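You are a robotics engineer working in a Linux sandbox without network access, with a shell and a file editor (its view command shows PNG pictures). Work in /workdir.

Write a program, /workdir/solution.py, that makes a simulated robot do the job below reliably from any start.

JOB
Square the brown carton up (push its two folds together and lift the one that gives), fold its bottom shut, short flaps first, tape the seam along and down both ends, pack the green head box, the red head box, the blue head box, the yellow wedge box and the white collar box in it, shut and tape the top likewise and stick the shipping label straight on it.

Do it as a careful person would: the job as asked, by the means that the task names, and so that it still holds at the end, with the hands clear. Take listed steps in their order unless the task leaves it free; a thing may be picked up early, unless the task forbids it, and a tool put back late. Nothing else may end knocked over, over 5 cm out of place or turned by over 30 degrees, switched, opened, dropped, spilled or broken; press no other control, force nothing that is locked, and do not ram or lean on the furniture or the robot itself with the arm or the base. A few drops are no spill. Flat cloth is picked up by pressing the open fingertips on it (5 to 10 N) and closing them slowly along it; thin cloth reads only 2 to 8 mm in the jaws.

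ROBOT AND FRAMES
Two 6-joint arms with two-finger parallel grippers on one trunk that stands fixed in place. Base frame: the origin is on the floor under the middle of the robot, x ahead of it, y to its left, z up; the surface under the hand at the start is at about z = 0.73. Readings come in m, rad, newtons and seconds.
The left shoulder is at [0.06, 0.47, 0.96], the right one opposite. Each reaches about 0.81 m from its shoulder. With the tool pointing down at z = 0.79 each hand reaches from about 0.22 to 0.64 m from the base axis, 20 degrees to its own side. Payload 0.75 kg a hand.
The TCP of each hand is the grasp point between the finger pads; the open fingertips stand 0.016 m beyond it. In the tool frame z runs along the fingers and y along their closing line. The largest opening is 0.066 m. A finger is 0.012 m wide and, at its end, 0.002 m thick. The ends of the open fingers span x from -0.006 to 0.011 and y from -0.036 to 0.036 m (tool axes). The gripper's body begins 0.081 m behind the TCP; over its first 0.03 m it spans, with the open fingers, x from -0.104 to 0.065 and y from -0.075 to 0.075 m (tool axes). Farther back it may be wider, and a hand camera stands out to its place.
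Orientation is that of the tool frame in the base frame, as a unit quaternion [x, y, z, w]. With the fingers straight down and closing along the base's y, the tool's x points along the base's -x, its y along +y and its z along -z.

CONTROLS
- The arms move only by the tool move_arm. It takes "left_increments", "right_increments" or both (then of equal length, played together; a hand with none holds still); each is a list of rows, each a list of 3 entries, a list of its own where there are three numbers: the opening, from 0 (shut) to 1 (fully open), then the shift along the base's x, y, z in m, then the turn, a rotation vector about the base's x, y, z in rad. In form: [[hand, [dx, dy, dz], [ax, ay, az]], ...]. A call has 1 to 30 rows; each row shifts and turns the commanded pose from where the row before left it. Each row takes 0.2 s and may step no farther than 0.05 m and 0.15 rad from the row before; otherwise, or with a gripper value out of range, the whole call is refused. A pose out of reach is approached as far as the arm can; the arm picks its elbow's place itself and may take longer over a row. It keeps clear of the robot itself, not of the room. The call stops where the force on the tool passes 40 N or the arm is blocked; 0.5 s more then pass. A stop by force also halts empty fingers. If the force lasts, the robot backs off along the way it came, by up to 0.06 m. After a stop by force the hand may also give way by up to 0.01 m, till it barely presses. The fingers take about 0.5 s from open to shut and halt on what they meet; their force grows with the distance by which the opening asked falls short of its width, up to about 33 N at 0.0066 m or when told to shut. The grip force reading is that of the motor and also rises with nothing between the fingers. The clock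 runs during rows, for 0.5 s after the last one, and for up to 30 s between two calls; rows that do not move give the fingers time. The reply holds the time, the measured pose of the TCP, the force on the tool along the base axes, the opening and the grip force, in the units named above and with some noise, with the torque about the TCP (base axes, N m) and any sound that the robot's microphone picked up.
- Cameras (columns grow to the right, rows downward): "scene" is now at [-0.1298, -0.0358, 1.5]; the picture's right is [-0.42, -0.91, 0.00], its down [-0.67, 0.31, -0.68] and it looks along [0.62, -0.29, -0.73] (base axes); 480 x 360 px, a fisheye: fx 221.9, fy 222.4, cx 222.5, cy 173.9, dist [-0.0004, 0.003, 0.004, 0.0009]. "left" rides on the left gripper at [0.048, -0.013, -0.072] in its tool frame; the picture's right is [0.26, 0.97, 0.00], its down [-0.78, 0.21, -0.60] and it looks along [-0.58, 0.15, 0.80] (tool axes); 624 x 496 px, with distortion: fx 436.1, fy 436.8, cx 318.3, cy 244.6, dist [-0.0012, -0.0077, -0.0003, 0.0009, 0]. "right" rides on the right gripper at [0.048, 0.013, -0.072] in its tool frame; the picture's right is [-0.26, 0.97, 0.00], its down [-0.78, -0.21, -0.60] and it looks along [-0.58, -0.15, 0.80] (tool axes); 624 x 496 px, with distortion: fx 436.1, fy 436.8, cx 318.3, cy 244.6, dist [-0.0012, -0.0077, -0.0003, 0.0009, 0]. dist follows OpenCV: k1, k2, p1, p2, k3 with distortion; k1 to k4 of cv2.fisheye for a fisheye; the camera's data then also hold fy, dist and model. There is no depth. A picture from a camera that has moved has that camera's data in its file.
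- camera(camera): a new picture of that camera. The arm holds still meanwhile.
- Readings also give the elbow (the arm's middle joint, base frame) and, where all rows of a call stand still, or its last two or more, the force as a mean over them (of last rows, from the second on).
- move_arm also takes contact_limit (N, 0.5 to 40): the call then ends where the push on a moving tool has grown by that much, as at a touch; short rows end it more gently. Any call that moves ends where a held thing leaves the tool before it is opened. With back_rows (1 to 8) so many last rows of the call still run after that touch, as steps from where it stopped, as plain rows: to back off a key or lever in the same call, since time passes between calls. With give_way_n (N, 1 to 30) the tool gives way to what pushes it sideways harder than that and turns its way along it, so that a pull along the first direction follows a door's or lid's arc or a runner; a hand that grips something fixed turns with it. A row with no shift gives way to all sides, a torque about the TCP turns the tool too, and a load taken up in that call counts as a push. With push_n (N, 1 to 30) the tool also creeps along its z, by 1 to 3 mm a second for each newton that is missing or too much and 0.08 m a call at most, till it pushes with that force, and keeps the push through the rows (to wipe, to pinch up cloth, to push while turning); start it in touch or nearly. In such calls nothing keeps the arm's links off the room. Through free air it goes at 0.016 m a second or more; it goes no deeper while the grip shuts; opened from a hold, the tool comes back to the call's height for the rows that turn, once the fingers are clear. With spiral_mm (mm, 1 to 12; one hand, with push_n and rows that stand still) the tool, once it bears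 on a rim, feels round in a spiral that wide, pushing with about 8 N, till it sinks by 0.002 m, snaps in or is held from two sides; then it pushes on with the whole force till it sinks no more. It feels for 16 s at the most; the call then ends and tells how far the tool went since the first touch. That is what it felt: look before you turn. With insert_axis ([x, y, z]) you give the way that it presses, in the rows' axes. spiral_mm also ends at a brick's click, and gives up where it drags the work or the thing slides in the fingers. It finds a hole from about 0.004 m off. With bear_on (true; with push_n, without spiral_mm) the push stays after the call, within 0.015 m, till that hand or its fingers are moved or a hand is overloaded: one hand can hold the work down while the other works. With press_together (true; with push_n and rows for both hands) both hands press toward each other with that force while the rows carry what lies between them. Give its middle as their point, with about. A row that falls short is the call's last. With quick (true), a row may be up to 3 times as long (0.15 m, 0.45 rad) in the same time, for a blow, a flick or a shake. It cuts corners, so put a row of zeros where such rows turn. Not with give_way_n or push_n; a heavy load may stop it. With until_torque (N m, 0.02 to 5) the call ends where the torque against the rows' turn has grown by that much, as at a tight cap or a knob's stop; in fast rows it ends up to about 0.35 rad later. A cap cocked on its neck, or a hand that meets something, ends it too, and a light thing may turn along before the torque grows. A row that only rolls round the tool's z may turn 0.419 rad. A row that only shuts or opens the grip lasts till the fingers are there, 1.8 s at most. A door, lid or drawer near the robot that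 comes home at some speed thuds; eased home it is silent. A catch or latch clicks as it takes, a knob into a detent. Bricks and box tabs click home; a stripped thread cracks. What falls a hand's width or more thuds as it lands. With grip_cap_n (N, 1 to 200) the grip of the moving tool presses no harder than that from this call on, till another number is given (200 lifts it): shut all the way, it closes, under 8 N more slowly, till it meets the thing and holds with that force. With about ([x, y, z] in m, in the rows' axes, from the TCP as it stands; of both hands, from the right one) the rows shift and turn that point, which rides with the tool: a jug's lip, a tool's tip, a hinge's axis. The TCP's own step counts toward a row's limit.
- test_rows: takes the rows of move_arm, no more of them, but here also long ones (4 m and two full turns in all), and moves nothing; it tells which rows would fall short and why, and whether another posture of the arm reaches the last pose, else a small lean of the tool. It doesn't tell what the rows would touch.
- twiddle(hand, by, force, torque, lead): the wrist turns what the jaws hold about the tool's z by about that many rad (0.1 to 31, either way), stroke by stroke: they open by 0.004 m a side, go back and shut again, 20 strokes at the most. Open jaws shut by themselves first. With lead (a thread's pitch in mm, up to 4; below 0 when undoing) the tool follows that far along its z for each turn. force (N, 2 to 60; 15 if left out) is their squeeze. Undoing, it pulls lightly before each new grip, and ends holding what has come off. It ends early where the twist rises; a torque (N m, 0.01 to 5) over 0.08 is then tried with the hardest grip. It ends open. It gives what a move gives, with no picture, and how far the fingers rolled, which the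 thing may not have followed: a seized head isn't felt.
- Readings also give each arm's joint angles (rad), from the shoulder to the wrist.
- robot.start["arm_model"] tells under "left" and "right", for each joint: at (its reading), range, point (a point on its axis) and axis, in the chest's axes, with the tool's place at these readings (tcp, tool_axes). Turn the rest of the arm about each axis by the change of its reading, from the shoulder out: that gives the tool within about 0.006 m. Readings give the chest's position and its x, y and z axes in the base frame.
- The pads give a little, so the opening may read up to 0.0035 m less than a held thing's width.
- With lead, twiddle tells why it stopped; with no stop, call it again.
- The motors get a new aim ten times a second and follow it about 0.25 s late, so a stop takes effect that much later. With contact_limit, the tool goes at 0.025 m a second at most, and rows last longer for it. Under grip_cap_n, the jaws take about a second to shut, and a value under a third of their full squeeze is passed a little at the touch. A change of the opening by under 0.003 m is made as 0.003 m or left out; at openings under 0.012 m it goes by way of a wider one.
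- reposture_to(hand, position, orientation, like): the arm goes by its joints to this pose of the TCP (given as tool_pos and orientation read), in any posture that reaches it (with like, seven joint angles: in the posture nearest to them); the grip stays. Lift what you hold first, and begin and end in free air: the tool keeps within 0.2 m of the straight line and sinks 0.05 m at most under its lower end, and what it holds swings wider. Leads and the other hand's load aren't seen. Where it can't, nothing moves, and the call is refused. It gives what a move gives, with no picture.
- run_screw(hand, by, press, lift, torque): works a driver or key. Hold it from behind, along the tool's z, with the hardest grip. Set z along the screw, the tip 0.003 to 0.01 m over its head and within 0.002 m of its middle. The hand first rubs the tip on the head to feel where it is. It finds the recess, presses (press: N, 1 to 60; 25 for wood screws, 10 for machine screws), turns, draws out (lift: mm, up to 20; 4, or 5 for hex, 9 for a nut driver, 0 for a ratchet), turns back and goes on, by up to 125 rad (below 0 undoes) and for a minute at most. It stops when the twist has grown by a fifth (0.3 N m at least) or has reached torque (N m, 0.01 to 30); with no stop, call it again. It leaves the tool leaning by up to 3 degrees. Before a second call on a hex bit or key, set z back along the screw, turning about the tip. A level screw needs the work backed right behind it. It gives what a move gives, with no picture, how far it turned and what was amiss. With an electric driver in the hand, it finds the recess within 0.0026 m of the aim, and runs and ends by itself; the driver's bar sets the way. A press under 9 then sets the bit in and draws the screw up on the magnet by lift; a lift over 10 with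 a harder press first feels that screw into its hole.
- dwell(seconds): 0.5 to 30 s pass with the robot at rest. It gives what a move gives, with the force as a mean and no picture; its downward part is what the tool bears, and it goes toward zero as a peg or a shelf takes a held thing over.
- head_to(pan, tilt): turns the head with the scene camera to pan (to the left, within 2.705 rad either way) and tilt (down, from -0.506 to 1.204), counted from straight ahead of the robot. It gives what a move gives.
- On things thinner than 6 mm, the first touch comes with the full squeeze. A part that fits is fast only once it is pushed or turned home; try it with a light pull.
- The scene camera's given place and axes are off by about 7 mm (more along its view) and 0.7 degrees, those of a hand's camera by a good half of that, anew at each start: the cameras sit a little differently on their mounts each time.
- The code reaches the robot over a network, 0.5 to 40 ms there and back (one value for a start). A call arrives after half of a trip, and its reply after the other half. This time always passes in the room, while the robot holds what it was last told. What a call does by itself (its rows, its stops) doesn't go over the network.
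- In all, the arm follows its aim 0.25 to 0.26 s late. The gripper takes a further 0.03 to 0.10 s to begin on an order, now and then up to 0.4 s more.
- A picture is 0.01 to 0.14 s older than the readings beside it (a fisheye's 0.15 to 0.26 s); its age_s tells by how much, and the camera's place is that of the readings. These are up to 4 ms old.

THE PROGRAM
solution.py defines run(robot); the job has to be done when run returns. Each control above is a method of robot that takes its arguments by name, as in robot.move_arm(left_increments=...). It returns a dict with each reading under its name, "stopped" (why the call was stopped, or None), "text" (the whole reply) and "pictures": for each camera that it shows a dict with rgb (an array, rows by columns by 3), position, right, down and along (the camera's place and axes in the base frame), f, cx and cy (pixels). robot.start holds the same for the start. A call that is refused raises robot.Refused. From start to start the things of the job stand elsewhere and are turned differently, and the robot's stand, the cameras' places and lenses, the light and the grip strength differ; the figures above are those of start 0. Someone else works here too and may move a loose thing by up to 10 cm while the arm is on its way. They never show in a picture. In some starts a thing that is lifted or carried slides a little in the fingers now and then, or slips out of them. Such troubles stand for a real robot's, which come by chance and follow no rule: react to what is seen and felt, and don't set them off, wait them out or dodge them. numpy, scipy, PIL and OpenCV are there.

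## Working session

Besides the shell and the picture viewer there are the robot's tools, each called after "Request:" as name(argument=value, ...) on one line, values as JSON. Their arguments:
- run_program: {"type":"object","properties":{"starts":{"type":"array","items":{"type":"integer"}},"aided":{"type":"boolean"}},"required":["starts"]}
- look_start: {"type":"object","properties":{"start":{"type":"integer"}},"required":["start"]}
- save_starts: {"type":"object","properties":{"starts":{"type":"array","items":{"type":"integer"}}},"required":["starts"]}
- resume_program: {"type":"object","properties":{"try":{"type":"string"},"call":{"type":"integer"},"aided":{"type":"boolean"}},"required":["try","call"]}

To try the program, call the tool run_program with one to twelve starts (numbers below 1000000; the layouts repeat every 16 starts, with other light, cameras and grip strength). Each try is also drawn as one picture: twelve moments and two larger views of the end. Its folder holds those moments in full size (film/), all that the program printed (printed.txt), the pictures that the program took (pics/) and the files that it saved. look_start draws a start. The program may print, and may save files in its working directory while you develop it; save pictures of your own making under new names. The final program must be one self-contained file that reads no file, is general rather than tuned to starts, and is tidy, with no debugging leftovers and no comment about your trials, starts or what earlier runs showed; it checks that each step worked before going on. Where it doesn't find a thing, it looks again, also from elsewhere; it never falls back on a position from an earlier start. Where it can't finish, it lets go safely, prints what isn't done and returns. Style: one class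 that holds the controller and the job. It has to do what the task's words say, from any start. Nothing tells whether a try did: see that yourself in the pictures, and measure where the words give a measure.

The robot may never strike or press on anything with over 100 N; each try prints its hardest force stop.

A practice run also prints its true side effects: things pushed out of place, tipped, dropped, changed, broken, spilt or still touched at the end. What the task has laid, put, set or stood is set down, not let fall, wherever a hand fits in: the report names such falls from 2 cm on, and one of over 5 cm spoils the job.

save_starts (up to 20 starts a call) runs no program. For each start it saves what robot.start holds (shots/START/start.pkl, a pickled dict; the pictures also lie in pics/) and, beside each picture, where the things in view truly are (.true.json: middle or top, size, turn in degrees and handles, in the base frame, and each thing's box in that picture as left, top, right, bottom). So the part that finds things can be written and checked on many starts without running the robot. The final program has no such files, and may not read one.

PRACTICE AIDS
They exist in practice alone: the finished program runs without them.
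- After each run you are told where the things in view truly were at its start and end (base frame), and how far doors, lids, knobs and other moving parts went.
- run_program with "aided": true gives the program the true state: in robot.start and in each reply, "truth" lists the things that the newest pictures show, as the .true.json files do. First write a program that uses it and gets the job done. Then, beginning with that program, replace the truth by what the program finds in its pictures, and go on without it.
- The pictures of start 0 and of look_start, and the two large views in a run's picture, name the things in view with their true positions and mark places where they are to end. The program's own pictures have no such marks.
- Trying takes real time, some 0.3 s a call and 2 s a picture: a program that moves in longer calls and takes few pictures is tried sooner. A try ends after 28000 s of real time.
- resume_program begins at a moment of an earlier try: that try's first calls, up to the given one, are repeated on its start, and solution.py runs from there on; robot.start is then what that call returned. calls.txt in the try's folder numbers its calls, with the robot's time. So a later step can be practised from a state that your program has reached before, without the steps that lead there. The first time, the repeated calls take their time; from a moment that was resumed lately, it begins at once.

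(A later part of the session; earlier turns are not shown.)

View /workdir/tmp/a.png

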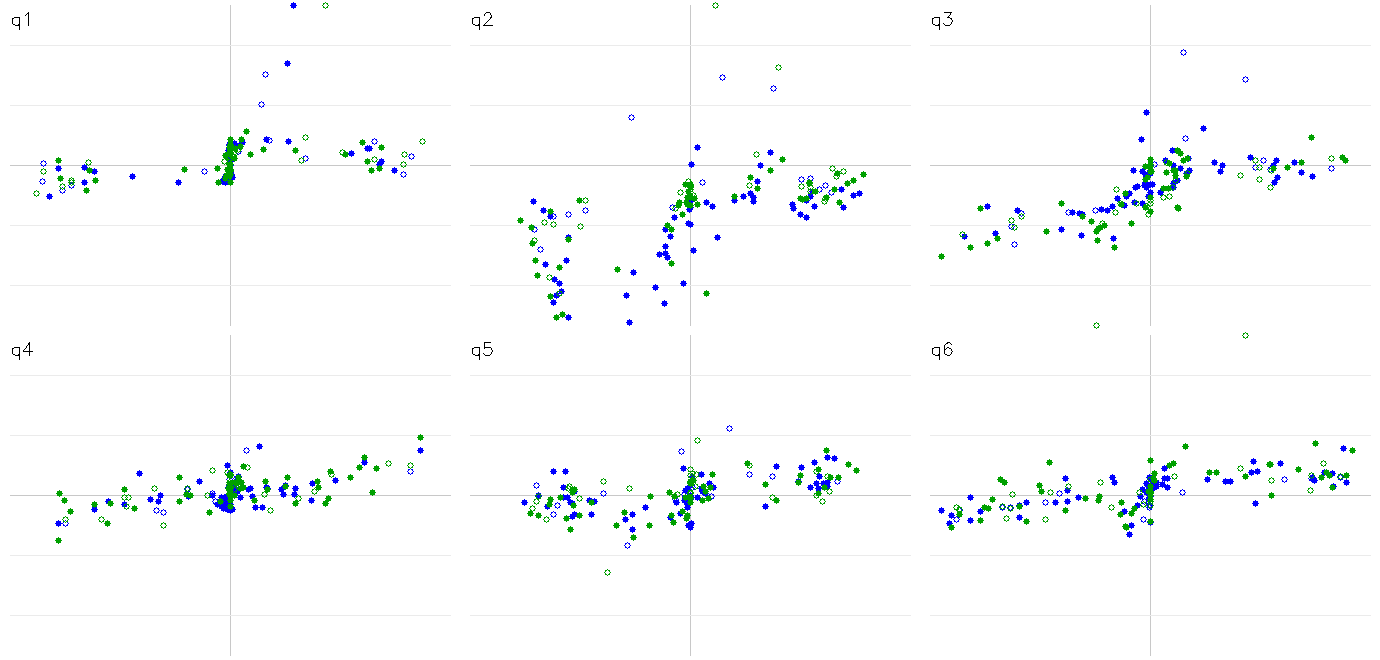

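```bash
cd /workdir; wc -l src/*.py; cat src/00_head.py src/10_geom.py src/20_kin.py
```

```text
   47 src/00_head.py
  169 src/10_geom.py
  127 src/20_kin.py
  241 src/30_vis.py
  195 src/40_ctrl.py
  152 src/50_see.py
  157 src/60_boxes.py
   54 src/70_square.py
 1142 total
"""Squares, tapes, packs and labels a carton with two arms.

Poses are 4 x 4 matrices in the base frame. Lengths are in metres, forces in newtons, joint angles in
radians and all other angles in degrees.
"""
import math
from itertools import product

import cv2
import numpy as np
from scipy.ndimage import map_coordinates
from scipy.spatial.transform import Rotation

X, Y, UP = np.eye(3)
HANDS = ('left', 'right')
OTHER = {'left': 'right', 'right': 'left'}
SIDE = {'left': 1, 'right': -1}

# The arms.
SHOULDER = {hand: np.array([.06, .47 * SIDE[hand], .96]) for hand in HANDS}
UPPER_ARM, FOREARM, TOOL, ELBOW_BEND = .3059, .3, .1997, .1957
LIMITS = np.array([[-3.054, 3.054], [-1.815, 1.2217], [.035, 3.106],
                   [-3.054, 3.054], [-1.8326, 2.199], [-3.054, 3.054]])
SERVO_GIVE = 1 / np.array([75., 260., 150., 38., 95., 40.])  # rad per N m, seen by the motors
LINK_GIVE = np.array([0, .0002, .0005, .006, .005, 0])  # rad per N m, unseen by the motors
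STRIDE = np.array([1, 1, .8, .45, .45, .3])  # how much of the arm each joint swings
JAW = .066
TIP = np.array([.0035, 0, .017])
LENS = {hand: (np.array([.048, -.013 * SIDE[hand], -.072]), np.array([-.58, .15 * SIDE[hand], .8]))
        for hand in HANDS}
FINGER_BALLS = np.array([[.0035, .002, .011, .006], [.002, .006, -.005, .01],
                         [0, .011, -.025, .015], [-.003, .016, -.05, .02]])
PALM_BALLS = np.array(
    [[x, y, -.095, .022] for x in (-.02, .01) for y in (-.055, -.028, 0, .028, .055)]
    + [[-.085, 0, -.108, .034], [-.05, 0, -.12, .025], [.05, .013, -.08, .018], [.05, -.013, -.08, .018],
       [0, 0, -.135, .04], [0, 0, -.17, .04], [0, 0, -.2, .045]])

# The things.
TABLE = .73
LENGTH, WIDTH, HEIGHT, FLAP, BOARD = .22, .15, .096, .076, .0035
BOXES = {'green': (.092, .03, .03), 'red': (.098, .033, .033), 'blue': (.104, .035, .035),
         'yellow': (.07, .04, .03), 'white': (.08, .045, .028)}
BOX_WEIGHTS = {'green': 3., 'red': 4., 'blue': 5., 'yellow': 1., 'white': 1.}
LABEL, FEEDER = (.114, .076), (.118, .12, .075)
GUN_HEIGHT = .029  # of its handle's middle as it lies; the gun's x runs from there to its nose
ROLLER = np.array([.231, -.0326, 0])
ROLL = np.array([.1285, .0265, 0])


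# Geometry.

def unit(v):
    return np.asarray(v, float) / np.linalg.norm(v)


def cos(degrees):
    return math.cos(math.radians(degrees))


def sin(degrees):
    return math.sin(math.radians(degrees))


def rx(a):
    return np.array([[1, 0, 0], [0, cos(a), -sin(a)], [0, sin(a), cos(a)]])


def ry(a):
    return np.array([[cos(a), 0, sin(a)], [0, 1, 0], [-sin(a), 0, cos(a)]])


def rz(a):
    return np.array([[cos(a), -sin(a), 0], [sin(a), cos(a), 0], [0, 0, 1]])


def rotvec(matrix):
    return Rotation.from_matrix(matrix).as_rotvec()


def rotation(vector):
    return cv2.Rodrigues(np.array(vector, float))[0]


def wrap(angle, period=360):
    return (angle + period / 2) % period - period / 2


def pose(position=(0, 0, 0), axes=None):
    frame = np.eye(4)
    frame[:3, 3] = position
    if axes is not None:
        frame[:3, :3] = axes
    return frame


def turned(axes):
    return pose(axes=axes)


def flat(place, height=TABLE):
    """The pose of a place on the table, given as x, y and heading."""
    return pose([place[0], place[1], height], rz(place[2]))


def bearing(vector):
    return math.degrees(math.atan2(vector[1], vector[0]))


def inverse(frame):
    return pose(-frame[:3, :3].T @ frame[:3, 3], frame[:3, :3].T)


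def apply(frame, points):
    return np.asarray(points, float) @ frame[:3, :3].T + frame[:3, 3]


def shifted(frame, step):
    return pose(frame[:3, 3] + step, frame[:3, :3])


def nudged(frame, twist):
    return frame @ pose(twist[:3], rotation(twist[3:]))


def difference(a, b):
    """The shift and the rotation vector from pose a to pose b."""
    return np.r_[b[:3, 3] - a[:3, 3], rotvec(b[:3, :3] @ a[:3, :3].T)]


def moved(frame, twist):
    return pose(frame[:3, 3] + twist[:3], rotation(twist[3:]) @ frame[:3, :3])


def blend(a, b, share):
    return moved(a, difference(a, b) * share)


def aim(toward, tilt=0, roll=0):
    """Tool axes: straight down, leaned by tilt to point toward a heading, then rolled."""
    return rz(toward) @ ry(180 - tilt) @ rz(roll)


def tip_at(point, axes, tip=TIP):
    return pose(np.asarray(point, float) - axes @ tip, axes)


def eye_at(hand, point, distance, axes):
    """The tool pose from which that hand's camera looks at a point."""
    place, along = LENS[hand]
    return tip_at(point, axes, place + distance * unit(along))


# Shapes are lists of convex parts, each an array of its corners.

CUBE = np.array([[x, y, z] for x in (-.5, .5) for y in (-.5, .5) for z in (-.5, .5)])


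def slab(size, middle=(0, 0, 0)):
    return CUBE * size + middle


def drum(middle, radius, low, high):
    return np.array([[radius * cos(a), radius * sin(a), z] for a in range(0, 360, 15) for z in (low, high)]) + middle


def placed(frame, parts):
    return [apply(frame, part) for part in parts]


def bounds(frame, parts):
    """A box round parts that are given in a frame, as its pose and half its size."""
    low, high = np.vstack(parts).min(0), np.vstack(parts).max(0)
    return frame @ pose((low + high) / 2), (high - low) / 2


def region(low, high):
    return bounds(pose(), [low, high])


def carton_parts(corner=90., upper=(0, 0, 0, 0), lower=(0, 0, 0, 0)):
    """Walls and flaps about the carton's middle, in the order -y, -x, +y, +x; a flap is shut at 90 degrees."""
    long, short = X * LENGTH, np.array([-cos(corner), sin(corner), 0]) * WIDTH
    ring = np.array([long, 0 * long, short, short + long]) - (long + short) / 2
    parts = []
    for k in range(4):
        run = ring[(k + 1) % 4] - ring[k]
        size = np.linalg.norm(run)
        wall = pose(ring[k] + run / 2, rz(bearing(run))) @ pose(Y * BOARD / 2)
        half = HEIGHT / 2 - .004 * (k % 2)
        parts.append(apply(wall, slab((size, BOARD, 2 * half))))
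        for end, angle in ((1, upper[k]), (-1, lower[k])):
            hinge = wall @ pose(UP * end * half, rx(end * angle))
            parts.append(apply(hinge, slab((size - .006, BOARD, FLAP), UP * end * FLAP / 2)))
    return parts


def lying_pose(place, corner):
    """The carton lying on a long wall, whose middle is at the place and whose left fold is toward its heading."""
    return flat(place, TABLE + BOARD) @ pose([-cos(corner) * WIDTH / 2, 0, sin(corner) * WIDTH / 2], rx(90))


def gun_layers(frame):
    handle = np.vstack([slab((.134, .022, .022), X * .002), slab((.134, .013, .031), X * .002)])
    return [('red', placed(frame, [handle, drum(ROLL, .0375, .025, .026)])),
            ('brown', placed(frame, [drum(ROLL, .053, -.0255, .0255)]))]


def feeder_layers(place):
    """The place is that of the label; its heading leads from the loose end to the feeder."""
    label = slab((*LABEL, .0002), UP * FEEDER[2])
    body = slab(FEEDER, (.026, 0, FEEDER[2] / 2))
    return [('paper', placed(flat(place), [label])), ('grey', placed(flat(place), [label, body]))]


def box_layers(name, place, floor=TABLE):
    return [(name, placed(flat(place, floor), [slab(BOXES[name], UP * BOXES[name][2] / 2)]))]


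# Kinematics.

def chain(hand, q):
    """The tool's pose, and a point on each joint's axis with its direction."""
    s, d = -SIDE[hand], np.degrees(q)
    waist = rz(s * d[0])
    elbow = SHOULDER[hand] + waist @ ry(d[1] + math.degrees(ELBOW_BEND))[:, 2] * UPPER_ARM
    forearm = waist @ ry(d[1] + d[2])
    wrist = elbow + forearm[:, 2] * FOREARM
    palm = forearm @ rz(s * d[3]) @ ry(d[4])
    points = np.array([SHOULDER[hand], SHOULDER[hand], elbow, elbow, wrist, wrist])
    axes = np.array([s * UP, waist[:, 1], waist[:, 1], s * forearm[:, 2], palm[:, 1], s * palm[:, 2]])
    return pose(wrist + palm[:, 2] * TOOL, palm @ rz(s * d[5])), points, axes


def forward(hand, q):
    return chain(hand, q)[0]


def solve(hand, frame, near=None, bend=1):
    """Joint angles for a tool pose, or None: those nearest to near, else those with the wrist bent that way."""
    s, wrist = -SIDE[hand], frame[:3, 3] - frame[:3, 2] * TOOL - SHOULDER[hand]
    reach = np.linalg.norm(wrist)
    if not .05 < reach < UPPER_ARM + FOREARM - 1e-4:
        return None
    waist, pitch = math.atan2(wrist[1], wrist[0]), math.acos(wrist[2] / reach)
    upper = pitch - math.acos((UPPER_ARM ** 2 + reach ** 2 - FOREARM ** 2) / (2 * UPPER_ARM * reach))
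    fore = pitch + math.acos((FOREARM ** 2 + reach ** 2 - UPPER_ARM ** 2) / (2 * FOREARM * reach))
    m = (rz(math.degrees(waist)) @ ry(math.degrees(fore))).T @ frame[:3, :3]
    found = []
    for b in (bend,) if near is None else (1, -1):
        q = np.array([s * waist, upper - ELBOW_BEND, fore - upper + ELBOW_BEND,
                      s * math.atan2(b * m[1, 2], b * m[0, 2]), b * math.acos(np.clip(m[2, 2], -1, 1)),
                      s * math.atan2(b * m[2, 1], -b * m[2, 0])])
        if near is None:
            return q
        q[[3, 5]] += 2 * np.pi * np.round((near - q)[[3, 5]] / (2 * np.pi))
        found.append(q)
    return min(found, key=lambda q: np.abs(q - near).sum())


def margin(q):
    """How far the joints are from their limits and the elbow from being straight."""
    return -1. if q is None else min(np.min(q - LIMITS[:, 0]), np.min(LIMITS[:, 1] - q), q[2] - .55)


def sag(hand, q):
    """The bend of each link under the arm's own weight."""
    tool, points, axes = chain(hand, q)
    shoulder, elbow, wrist = points[::2]
    masses = ((.8, shoulder + .7 * (elbow - shoulder), 2), (.7, (elbow + wrist) / 2, 3),
              (1., wrist + .085 * tool[:3, 2] - .008 * tool[:3, 0], 6))
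    torque = np.zeros(6)
    for mass, middle, joints in masses:
        arm = middle - points[:joints]
        torque[:joints] += 9.81 * mass * (arm[:, 0] * axes[:joints, 1] - arm[:, 1] * axes[:joints, 0])
    return LINK_GIVE * torque


def hand_balls(opening):
    finger = FINGER_BALLS + [0, opening / 2, 0, 0]
    return np.vstack([finger, finger * [1, -1, 1, 1], PALM_BALLS])


def arm_balls(hand, q, balls):
    """Middles and radii of balls that cover the arm, with the given ones at its tool."""
    tool, points, _ = chain(hand, q)
    shoulder, elbow, wrist = points[::2]
    shares = np.arange(6)[:, None] / 6
    middles = [apply(tool, balls[:, :3]), elbow + shares * (wrist - elbow), shoulder + shares[4:] * (elbow - shoulder)]
    return np.vstack(middles), np.r_[balls[:, 3], .055, .045, .04, .04, .04, .04, .05, .05]


def distances(points, boxes):
    """The signed distance from each point to the nearest of the boxes."""
    frames, halves = np.array([frame for frame, _ in boxes]), np.array([half for _, half in boxes])
    excess = np.abs((points - frames[:, None, :3, 3]) @ frames[:, :3, :3]) - halves[:, None]
    return (np.linalg.norm(np.maximum(excess, 0), axis=2) + np.minimum(excess.max(2), 0)).min(0)


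def plan(start, goal, gap, room):
    """Joint-space waypoints whose gap to the surroundings is room, and near the ends as wide as they allow."""
    ends = ((start, gap(start)), (goal, gap(goal)))
    random = np.random.default_rng(0)

    def apart(a, b):
        return np.linalg.norm((a - b) * STRIDE, axis=-1)

    def free(a, b):
        steps = np.linspace(a, b, int(apart(a, b) / .03) + 2)[1:]
        return all(gap(q) >= min(room, *(g - .002 + .08 * apart(q, end) for end, g in ends)) for q in steps)

    if free(start, goal):
        return [start, goal]
    trees = ([[start]], [[goal]])
    for attempt in range(2000):
        q = start + (goal - start) * random.random() + random.normal(size=6) * (.25 + attempt * .001) / STRIDE ** .5
        q = np.clip(q, LIMITS[:, 0] + .1, LIMITS[:, 1] - .1)
        if abs(q[4]) < .3 or q[4] * start[4] < 0 and q[4] * goal[4] < 0 or margin(q) < 0:
            continue
        halves = []
        for tree in trees:
            branch = tree[apart(np.array([b[-1] for b in tree]), q).argmin()]
            short = branch[-1] + (q - branch[-1]) * min(1, .15 / apart(branch[-1], q))
            if free(branch[-1], q):
                tree.append(branch + [q])
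                halves.append(tree[-1])
            elif abs(short[4]) > .15 and free(branch[-1], short):
                tree.append(branch + [short])
        if len(halves) == 2:
            break
    else:
        return None
    way = halves[0] + halves[1][-2::-1]
    for _ in range(25):
        (i, u), (j, v) = (divmod(share, 1) for share in np.sort(random.random(2)) * (len(way) - 1))
        i, j = int(i), int(j)
        a, b = way[i] + u * (way[i + 1] - way[i]), way[j] + v * (way[j + 1] - way[j])
        if i < j and min(abs(a[4]), abs(b[4])) > .15 and free(a, b):
            way = way[:i + 1] + [a, b] + way[j + 1:]
    kept = [0]
    while kept[-1] < len(way) - 1:
        i = kept[-1]
        kept.append(next((j for j in range(len(way) - 1, i + 1, -1) if free(way[i], way[j])), i + 1))
    return [way[i] for i in kept]
```

```bash
cd /workdir; cat src/40_ctrl.py src/70_square.py; cat dev/h.py dev/x.py; cat mk.sh
```

```text
class CartonPacker:
    """Controls both arms and does the job."""

    def __init__(self, robot):
        self.robot, self.reply = robot, robot.start
        self.offsets = {hand: np.zeros(6) for hand in HANDS}
        self.mounts = {camera: np.zeros(6) for camera in (*HANDS, 'scene')}
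        self.mats = {}
        self.grip = dict.fromkeys(HANDS, 1.)
        self.load = {hand: np.zeros((0, 4)) for hand in HANDS}  # balls round what is held, in tool axes
        self.weight = {hand: (TIP, 0.) for hand in HANDS}
        self.contact = dict.fromkeys(HANDS, TIP)
        self.push = {hand: np.zeros(3) for hand in HANDS}
        self.trim = {hand: np.zeros(6) for hand in HANDS}
        self.sent = {hand: self.reading(hand) for hand in HANDS}
        self.goal = {hand: self.tool(hand) for hand in HANDS}
        self.sounds = ''
        self.places = {}  # of the things that lie on the table
        self.headroom = .09  # kept above the table on the way
        self.lying, self.corner, self.upper, self.lower = True, 2., np.zeros(4), np.zeros(4)  # of the carton

    # Readings.

    def reading(self, hand):
        return pose(self.reply[hand + '_tool_pos'], Rotation.from_quat(self.reply[hand + '_orientation']).as_matrix())

    def joints(self, hand):
        return np.delete(np.array(self.reply[hand + '_joint angles']), 2)

    def width(self, hand):
        return self.reply[hand + '_width']

    def torques(self, hand, q):
        """What the joints bear from the push and from the weight that is held."""
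        tool, points, axes = chain(hand, q)
        middle, weight = self.weight[hand]
        loads = ((self.contact[hand], self.push[hand]), (middle, UP * weight))
        return sum((np.cross(apply(tool, point) - points, force) * axes).sum(1) for point, force in loads)

    def error(self, hand, q):
        """How far each joint truly is from its reading."""
        return self.offsets[hand] + sag(hand, q) - LINK_GIVE * self.torques(hand, q)

    def tool(self, hand):
        q = self.joints(hand)
        return forward(hand, q + self.error(hand, q)) @ inverse(forward(hand, q)) @ self.reading(hand)

    def order(self, hand, q):
        """The joint angles to ask for so that the joints truly come to q."""
        return q - self.error(hand, q) + SERVO_GIVE * self.torques(hand, q)

    def miss(self, hand):
        return difference(self.tool(hand), self.goal[hand])

    def balls(self, hand):
        return np.vstack([hand_balls(max(self.width(hand), self.grip[hand] * JAW)), self.load[hand]])

    # Motion.

    def play(self, rows, **options):
        """Sends one call of rows per hand; returns why it ended early, if it did."""
        self.reply = self.robot.move_arm(**{hand + '_increments': r for hand, r in rows.items()}, **options)
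        self.sounds += self.reply.get('heard', '') + ' '
        why = self.reply['stopped'] or next((key for key in self.reply if 'out of reach' in key), None)
        if why:
            for hand in rows:
                self.push[hand], self.trim[hand] = np.zeros(3), np.zeros(6)
                self.sent[hand], self.goal[hand] = self.reading(hand), self.tool(hand)
        return why

    def row(self, hand, target):
        step = difference(self.sent[hand], target)
        step[:3] *= min(1, .0499 / (np.linalg.norm(step[:3]) + 1e-9))
        step[3:] *= min(1, .149 / (np.linalg.norm(step[3:]) + 1e-9))
        self.sent[hand] = moved(self.sent[hand], step)
        return [self.grip[hand], step[:3].tolist(), step[3:].tolist()]

    def move(self, paths, speed=.15, turn=.5, push=None, wait=0, **options):
        """Moves hands together along straight lines through a pose or as many poses each.

        push gives the force with which each hand is to bear on its contact, at the end or at each pose.
        """
        paths = {hand: [self.goal[hand], *np.reshape(path, (-1, 4, 4))] for hand, path in paths.items()}
        count = len(next(iter(paths.values()))) - 1
        forces = {hand: np.vstack([self.push[hand], np.broadcast_to((push or {}).get(hand, 0.), (count, 3))])
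                  for hand in paths}
        costs = np.full(count, 1e-6)
        for hand, path in paths.items():
            steps = np.array([difference(a, b) for a, b in zip(path, path[1:])])
            costs = np.max([costs, np.linalg.norm(steps[:, :3], axis=1) / (.2 * speed),
                            np.linalg.norm(steps[:, 3:], axis=1) / (.2 * turn),
                            np.linalg.norm(np.diff(forces[hand], axis=0), axis=1) / 3], axis=0)
        total = np.r_[0, np.cumsum(costs)]
        shares = np.interp(np.linspace(0, total[-1], math.ceil(total[-1]) + 1)[1:], total, np.arange(count + 1))
        shares = np.r_[shares, [count] * wait]
        for first in range(0, len(shares), 30):
            rows = {hand: [] for hand in paths}
            for hand, path in paths.items():
                q = self.joints(hand)
                for share in shares[first:first + 30]:
                    k = min(int(share), count - 1)
                    goal = self.goal[hand] = blend(path[k], path[k + 1], share - k)
                    self.push[hand] = forces[hand][k] + (share - k) * (forces[hand][k + 1] - forces[hand][k])
                    solved = solve(hand, goal, q)
                    q = q if solved is None else solved
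                    target = forward(hand, self.order(hand, q)) @ inverse(forward(hand, q)) @ goal
                    rows[hand].append(self.row(hand, moved(target, self.trim[hand])))
            why = self.play(rows, **options)
            if why:
                return why
        return None

    def glide(self, paths, **options):
        """A move that has to run to its end."""
        why = self.move(paths, **options)
        require(not why, f'a move was cut short ({why})')

    def settle(self, *hands, within=.002, tries=3):
        """Makes up for what the joints' friction leaves of a move."""
        for _ in range(tries):
            off = [hand for hand in hands if np.linalg.norm(self.miss(hand)[:3]) > within]
            if not off:
                return
            for hand in off:
                self.trim[hand] = self.trim[hand] + .8 * self.miss(hand)
            self.glide({hand: self.goal[hand] for hand in off}, push=dict(self.push))

    def jaws(self, hand, opening, rows=4):
        self.grip[hand] = min(opening / JAW, 1.)
        return self.move({hand: self.goal[hand]}, push=dict(self.push), wait=rows)

    def gap_function(self, hand, obstacles):
        """The distance of that arm, by its joint angles, from the obstacles and the other arm."""
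        other, balls = OTHER[hand], self.balls(hand)
        others, sizes = arm_balls(other, self.joints(other) + self.offsets[other], self.balls(other))

        def gap(q):
            points, radii = arm_balls(hand, q, balls)
            between = np.linalg.norm(points[:, None] - others, axis=2) - radii[:, None] - sizes
            return min((distances(points, obstacles) - radii).min(), between.min() - .01)
        return gap

    def ease(self, hand, poses, obstacles=(), opening=0.):
        """How well a hand can pass through poses; below 0 it is short of reach or of room."""
        q, worst = solve(hand, poses[0]), 1.
        for frame in poses:
            q = None if q is None else solve(hand, frame, q)
            if q is None:
                return -1.
            worst = min(worst, margin(q) - .08, q[4] - .25)
            if obstacles and worst > 0:
                points, radii = arm_balls(hand, q, hand_balls(opening))
                worst = min(worst, 30 * (distances(points, obstacles) - radii).min())
        return worst

    def go(self, hand, goal, room=.025, speed=.22, bend=1):
        """Takes a hand to a pose by its joints, round everything that is known."""
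        end = solve(hand, goal, bend=bend)
        require(margin(end) > 0, f'the {hand} hand cannot reach {goal[:3, 3].round(2)}')
        self.push[hand], self.trim[hand] = np.zeros(3), np.zeros(6)
        begin = solve(hand, self.sent[hand], self.joints(hand))
        begin = self.joints(hand) if begin is None else begin
        obstacles = [*self.obstacles(), region((-1, -2, 0), (2, 2, TABLE + self.headroom))]
        way = plan(2 * begin - self.order(hand, begin), end, self.gap_function(hand, obstacles), room)
        require(way, f'there is no free way for the {hand} hand')
        way = [begin] + [self.order(hand, q) for q in way[1:]]
        rows = []
        for a, b in zip(way, way[1:]):
            if a[4] * b[4] < 0:  # a straight wrist is crossed by its pitch alone
                straight, side = a + (b - a) * a[4] / (a[4] - b[4]), np.eye(6)[4] * np.sign(a[4]) * .15
                self.send(hand, rows + self.joint_rows(hand, a, straight + side, speed))
                rows, a = [], straight - side
                self.reposture(hand, a)
            rows += self.joint_rows(hand, a, b, speed)
        self.goal[hand] = goal
        self.send(hand, rows)

    def reposture(self, hand, q):
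        frame = self.sent[hand] = forward(hand, q)
        self.reply = self.robot.reposture_to(hand=hand, position=frame[:3, 3].tolist(), like=np.insert(q, 2, 0).tolist(),
                                             orientation=Rotation.from_matrix(frame[:3, :3]).as_quat().tolist())

    def joint_rows(self, hand, a, b, speed):
        frames = [forward(hand, q) for q in np.linspace(a, b, 21)]
        steps = np.array([difference(p, q) for p, q in zip(frames, frames[1:])]) * 20
        count = max(np.abs(b - a).max() / .2, np.linalg.norm(steps[:, :3], axis=1).max() / (.2 * speed),
                    np.linalg.norm(steps[:, 3:], axis=1).max() / .13)
        return [self.row(hand, forward(hand, q)) for q in np.linspace(a, b, int(count) + 2)[1:]]

    def send(self, hand, rows):
        for first in range(0, len(rows), 30):
            why = self.play({hand: rows[first:first + 30]})
            require(not why, f'the {hand} hand was stopped on its way ({why})')

    # Squaring the carton.

    def dragging(self, hand, start, end):
        """The path of a fingertip that stays on one point of the flat carton."""
        path = []
        for share in np.linspace(0, 1, 5):
            point = apply(flat(start + share * (end - start)), DRAG_POINTS[hand])
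            reach = (point - SHOULDER[hand])[:2]
            tilt = np.interp(np.linalg.norm(reach), (.3, .55), (-10, 11))
            path.append(tip_at(point, aim(bearing(reach), tilt, bearing(reach))))
        return path

    def drag_room(self, start, end):
        """The least gap between the flat carton and the other things while it is dragged."""
        ring = [(x, y, .005) for x in np.linspace(-.26, .11, 14) for y in (-.124, .124)]
        ring += [(x, y, .005) for x in (-.26, .11) for y in np.linspace(-.1, .1, 8)]
        points = np.vstack([apply(flat(start + share * (end - start)), ring) for share in np.linspace(0, 1, 7)[1:]])
        return min(distances(points, self.obstacles('carton')[1:]).min(), points[:, 0].min() - .14)

    def drag(self, hands, start, end):
        paths = {hand: self.dragging(hand, start, end) for hand in hands}
        for hand in hands:
            self.grip[hand] = 0.
            self.go(hand, shifted(paths[hand][0], UP * .06))
        self.glide({hand: shifted(paths[hand][0], UP * .012) for hand in hands}, speed=.1)
        self.settle(*hands, within=.004, tries=2)
        push = dict.fromkeys(hands, -UP * 9)
        self.glide({hand: paths[hand][0] for hand in hands}, speed=.04, push=push)
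        REP('pressed')
        self.glide({hand: paths[hand][1:] for hand in hands}, speed=.05, push=push, wait=1)
        REP('dragged')
        self.settle(*hands, within=.005, tries=1)
        REP('settled')
        self.glide({hand: shifted(self.tool(hand), UP * .07) for hand in hands}, speed=.1)
        self.places['carton'] = end

    def lay_out_carton(self):
        """Drags the flat carton to where both hands can square it."""
        for _ in range(5):
            if self.see_carton(doubt=.012, corner=0) < .6:
                self.seek('carton')
            place = self.places['carton']
            if np.linalg.norm((place - SQUARING) / (.012, .015, 4)) < 1.2:
                return
            if self.ease('left', self.dragging('left', place, SQUARING)) > 0:
                self.drag(HANDS, place, SQUARING)
                continue
            stops = [place + (x, y, 0) for x in np.arange(-.06, .061, .01) for y in np.arange(0, .21, .01)]
            stops = [stop for stop in stops if self.ease('left', self.dragging('left', stop - (0, .015, 0), SQUARING)) > 0]
            require(stops, 'the carton is out of reach')
            self.drag(['right'], place, max(stops, key=lambda stop: min(
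                self.drag_room(place, stop), self.drag_room(stop, SQUARING), .02) - .02 * np.linalg.norm(stop - place)))
        raise RuntimeError('the flat carton could not be laid out')
"""development harness for the real program"""
import pickle, os, time, glob, traceback, numpy as np, cv2
import real; from real import *
import harness
from harness import load
np.set_printoptions(precision=3,suppress=True,linewidth=200)
NAMES={'green':'green head box','red':'red head box','blue':'blue head box','yellow':'yellow wedge box','white':'white collar box','label':'shipping label','carton':'brown carton','gun':'red tape gun'}
f=lambda v,k=1000:' '.join(f'{x*k:.0f}' for x in v)
class Rec(harness.Rec):
    def __getattr__(s,name):
        fn=getattr(s.r,name)
        def call(**kw):
            r=fn(**kw); s.n+=1
            if 'truth' in r: s.truth=r['truth']
            pickle.dump((s.n,name,kw,r),s.f); s.f.flush()
            if r.get('stopped') and 'contact_limit' not in kw: print(f'   [{s.n}] stopped:',r['stopped'][:110])
            for k in r:
                if 'out of reach' in k: print(f'   [{s.n}]',k[:10],'SHORT',str(r[k])[:90])
            if r.get('heard','rip').replace('rip','').strip(', '): print(f'   [{s.n}] heard',r['heard'])
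            return r
        return call
def true_place(R,k):
    t=R.T().get(NAMES[k])
    if t: return np.r_[(t['handles'][0] if k=='gun' else t['centre'])[:2],t['yaw']+{'carton':180,'label':90}.get(k,0)]
def err(R,J,k):
    t=true_place(R,k); p=J.places.get(k)
    return '?' if t is None or p is None else f'{(p[0]-t[0])*1000:.0f},{(p[1]-t[1])*1000:.0f},{wrap(p[2]-t[2],180 if k in BOXES else 360):.0f}'
def tcarton(R,J):
    try: C,sh,fl=harness.true_carton(R)
    except Exception: return 'true?'
    x=C[:3,0]*np.sign(C[1,0]); hd=np.degrees(np.arctan2(x[1],x[0])); E=J.carton_pose(J.places['carton'],J.corner)
    up='b' if C[2,2]<0 else 't'; sh=90 if sh is None else sh
    tilt=np.degrees(np.arccos(min(1,np.abs(C[2,:3]).max())))
    return f"true({f(C[:3,3])} h{hd:.0f} c{sh:.0f} t{tilt:.0f}) {up}[{' '.join(f'{fl[w+up]:.0f}' if w+up in fl else '?' for w in ('brfl' if (C[:3,1]@rz(hd)[:,1])<0 else 'frbl'))}] err({f(E[:3,3]-C[:3,3])} h{J.places['carton'][2]-hd:.0f}) est c{J.corner:.0f} [{f(J.upper,1)}]"
def show(view,layers,gain=1.3):
    im=np.clip(view['rgb'][...,::-1]*gain,0,255).astype(np.uint8).copy(); im[view['blind']>0]//=2; im[...,2][view['blind']>0]+=50
    for c,parts in layers:
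        for poly,*_ in contours(view,view['pose'],parts,.02): cv2.polylines(im,[np.round(np.clip(poly,-9000,9000)*16).astype(np.int32)],True,(0,255,0),1,shift=4)
    return im
def begin(robot,run=None,n=None):
    R=Rec(robot); J=CartonPacker(R); t0=time.time()
    if run:
        p=sorted(glob.glob(f'/workdir/runs/{run}*/state_{n}.pkl'),key=len)[0]; J.__dict__.update(pickle.load(open(p,'rb'))); R.n=n
    def mark(name=''):
        pickle.dump({k:v for k,v in J.__dict__.items() if k!='robot' and not callable(v)},open(f'state_{R.n}.pkl','wb')); print(f'== {name} @{R.n} t={J.reply.get("time_s")} real={time.time()-t0:.0f}')
    def rep(tag='',hands=HANDS):
        print(R.n,tag,*[f"{h[0].upper()}({f(apply(J.tool(h),TIP))}) e({f(-J.miss(h)[:3])}) F({f(J.reply[h+'_wrist_force'],1)}) w{J.width(h)*1000:.0f}" for h in hands],'|',tcarton(R,J))
    see=J.see_carton
    def see_carton(*a,**k):
        m=see(*a,**k); print(R.n,'see',f'{m:.2f}',tcarton(R,J)); return m
    J.see_carton=see_carton
    ref=J.refind
    def refind(view,name):
        ok=ref(view,name)
        if view['camera']!='scene' or not ok: print(R.n,'refind',name,view['camera'],ok,f(J.places[name][:2]),round(J.places[name][2]),'err',err(R,J,name))
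        return ok
    J.refind=refind
    real.REP=rep; real.MARK=mark
    return R,J,mark,rep
from h import *
def run(robot):
    R,J,mark,rep=begin(robot)
    J.survey(); print(*[f'{k[:3]}({err(R,J,k)})' for k in NAMES]); mark('survey')
    J.clear_work_area(); mark('clear')
    J.lay_out_carton(); mark('laid')
#!/bin/bash
cat /workdir/src/*.py > /workdir/dev/real.py
```

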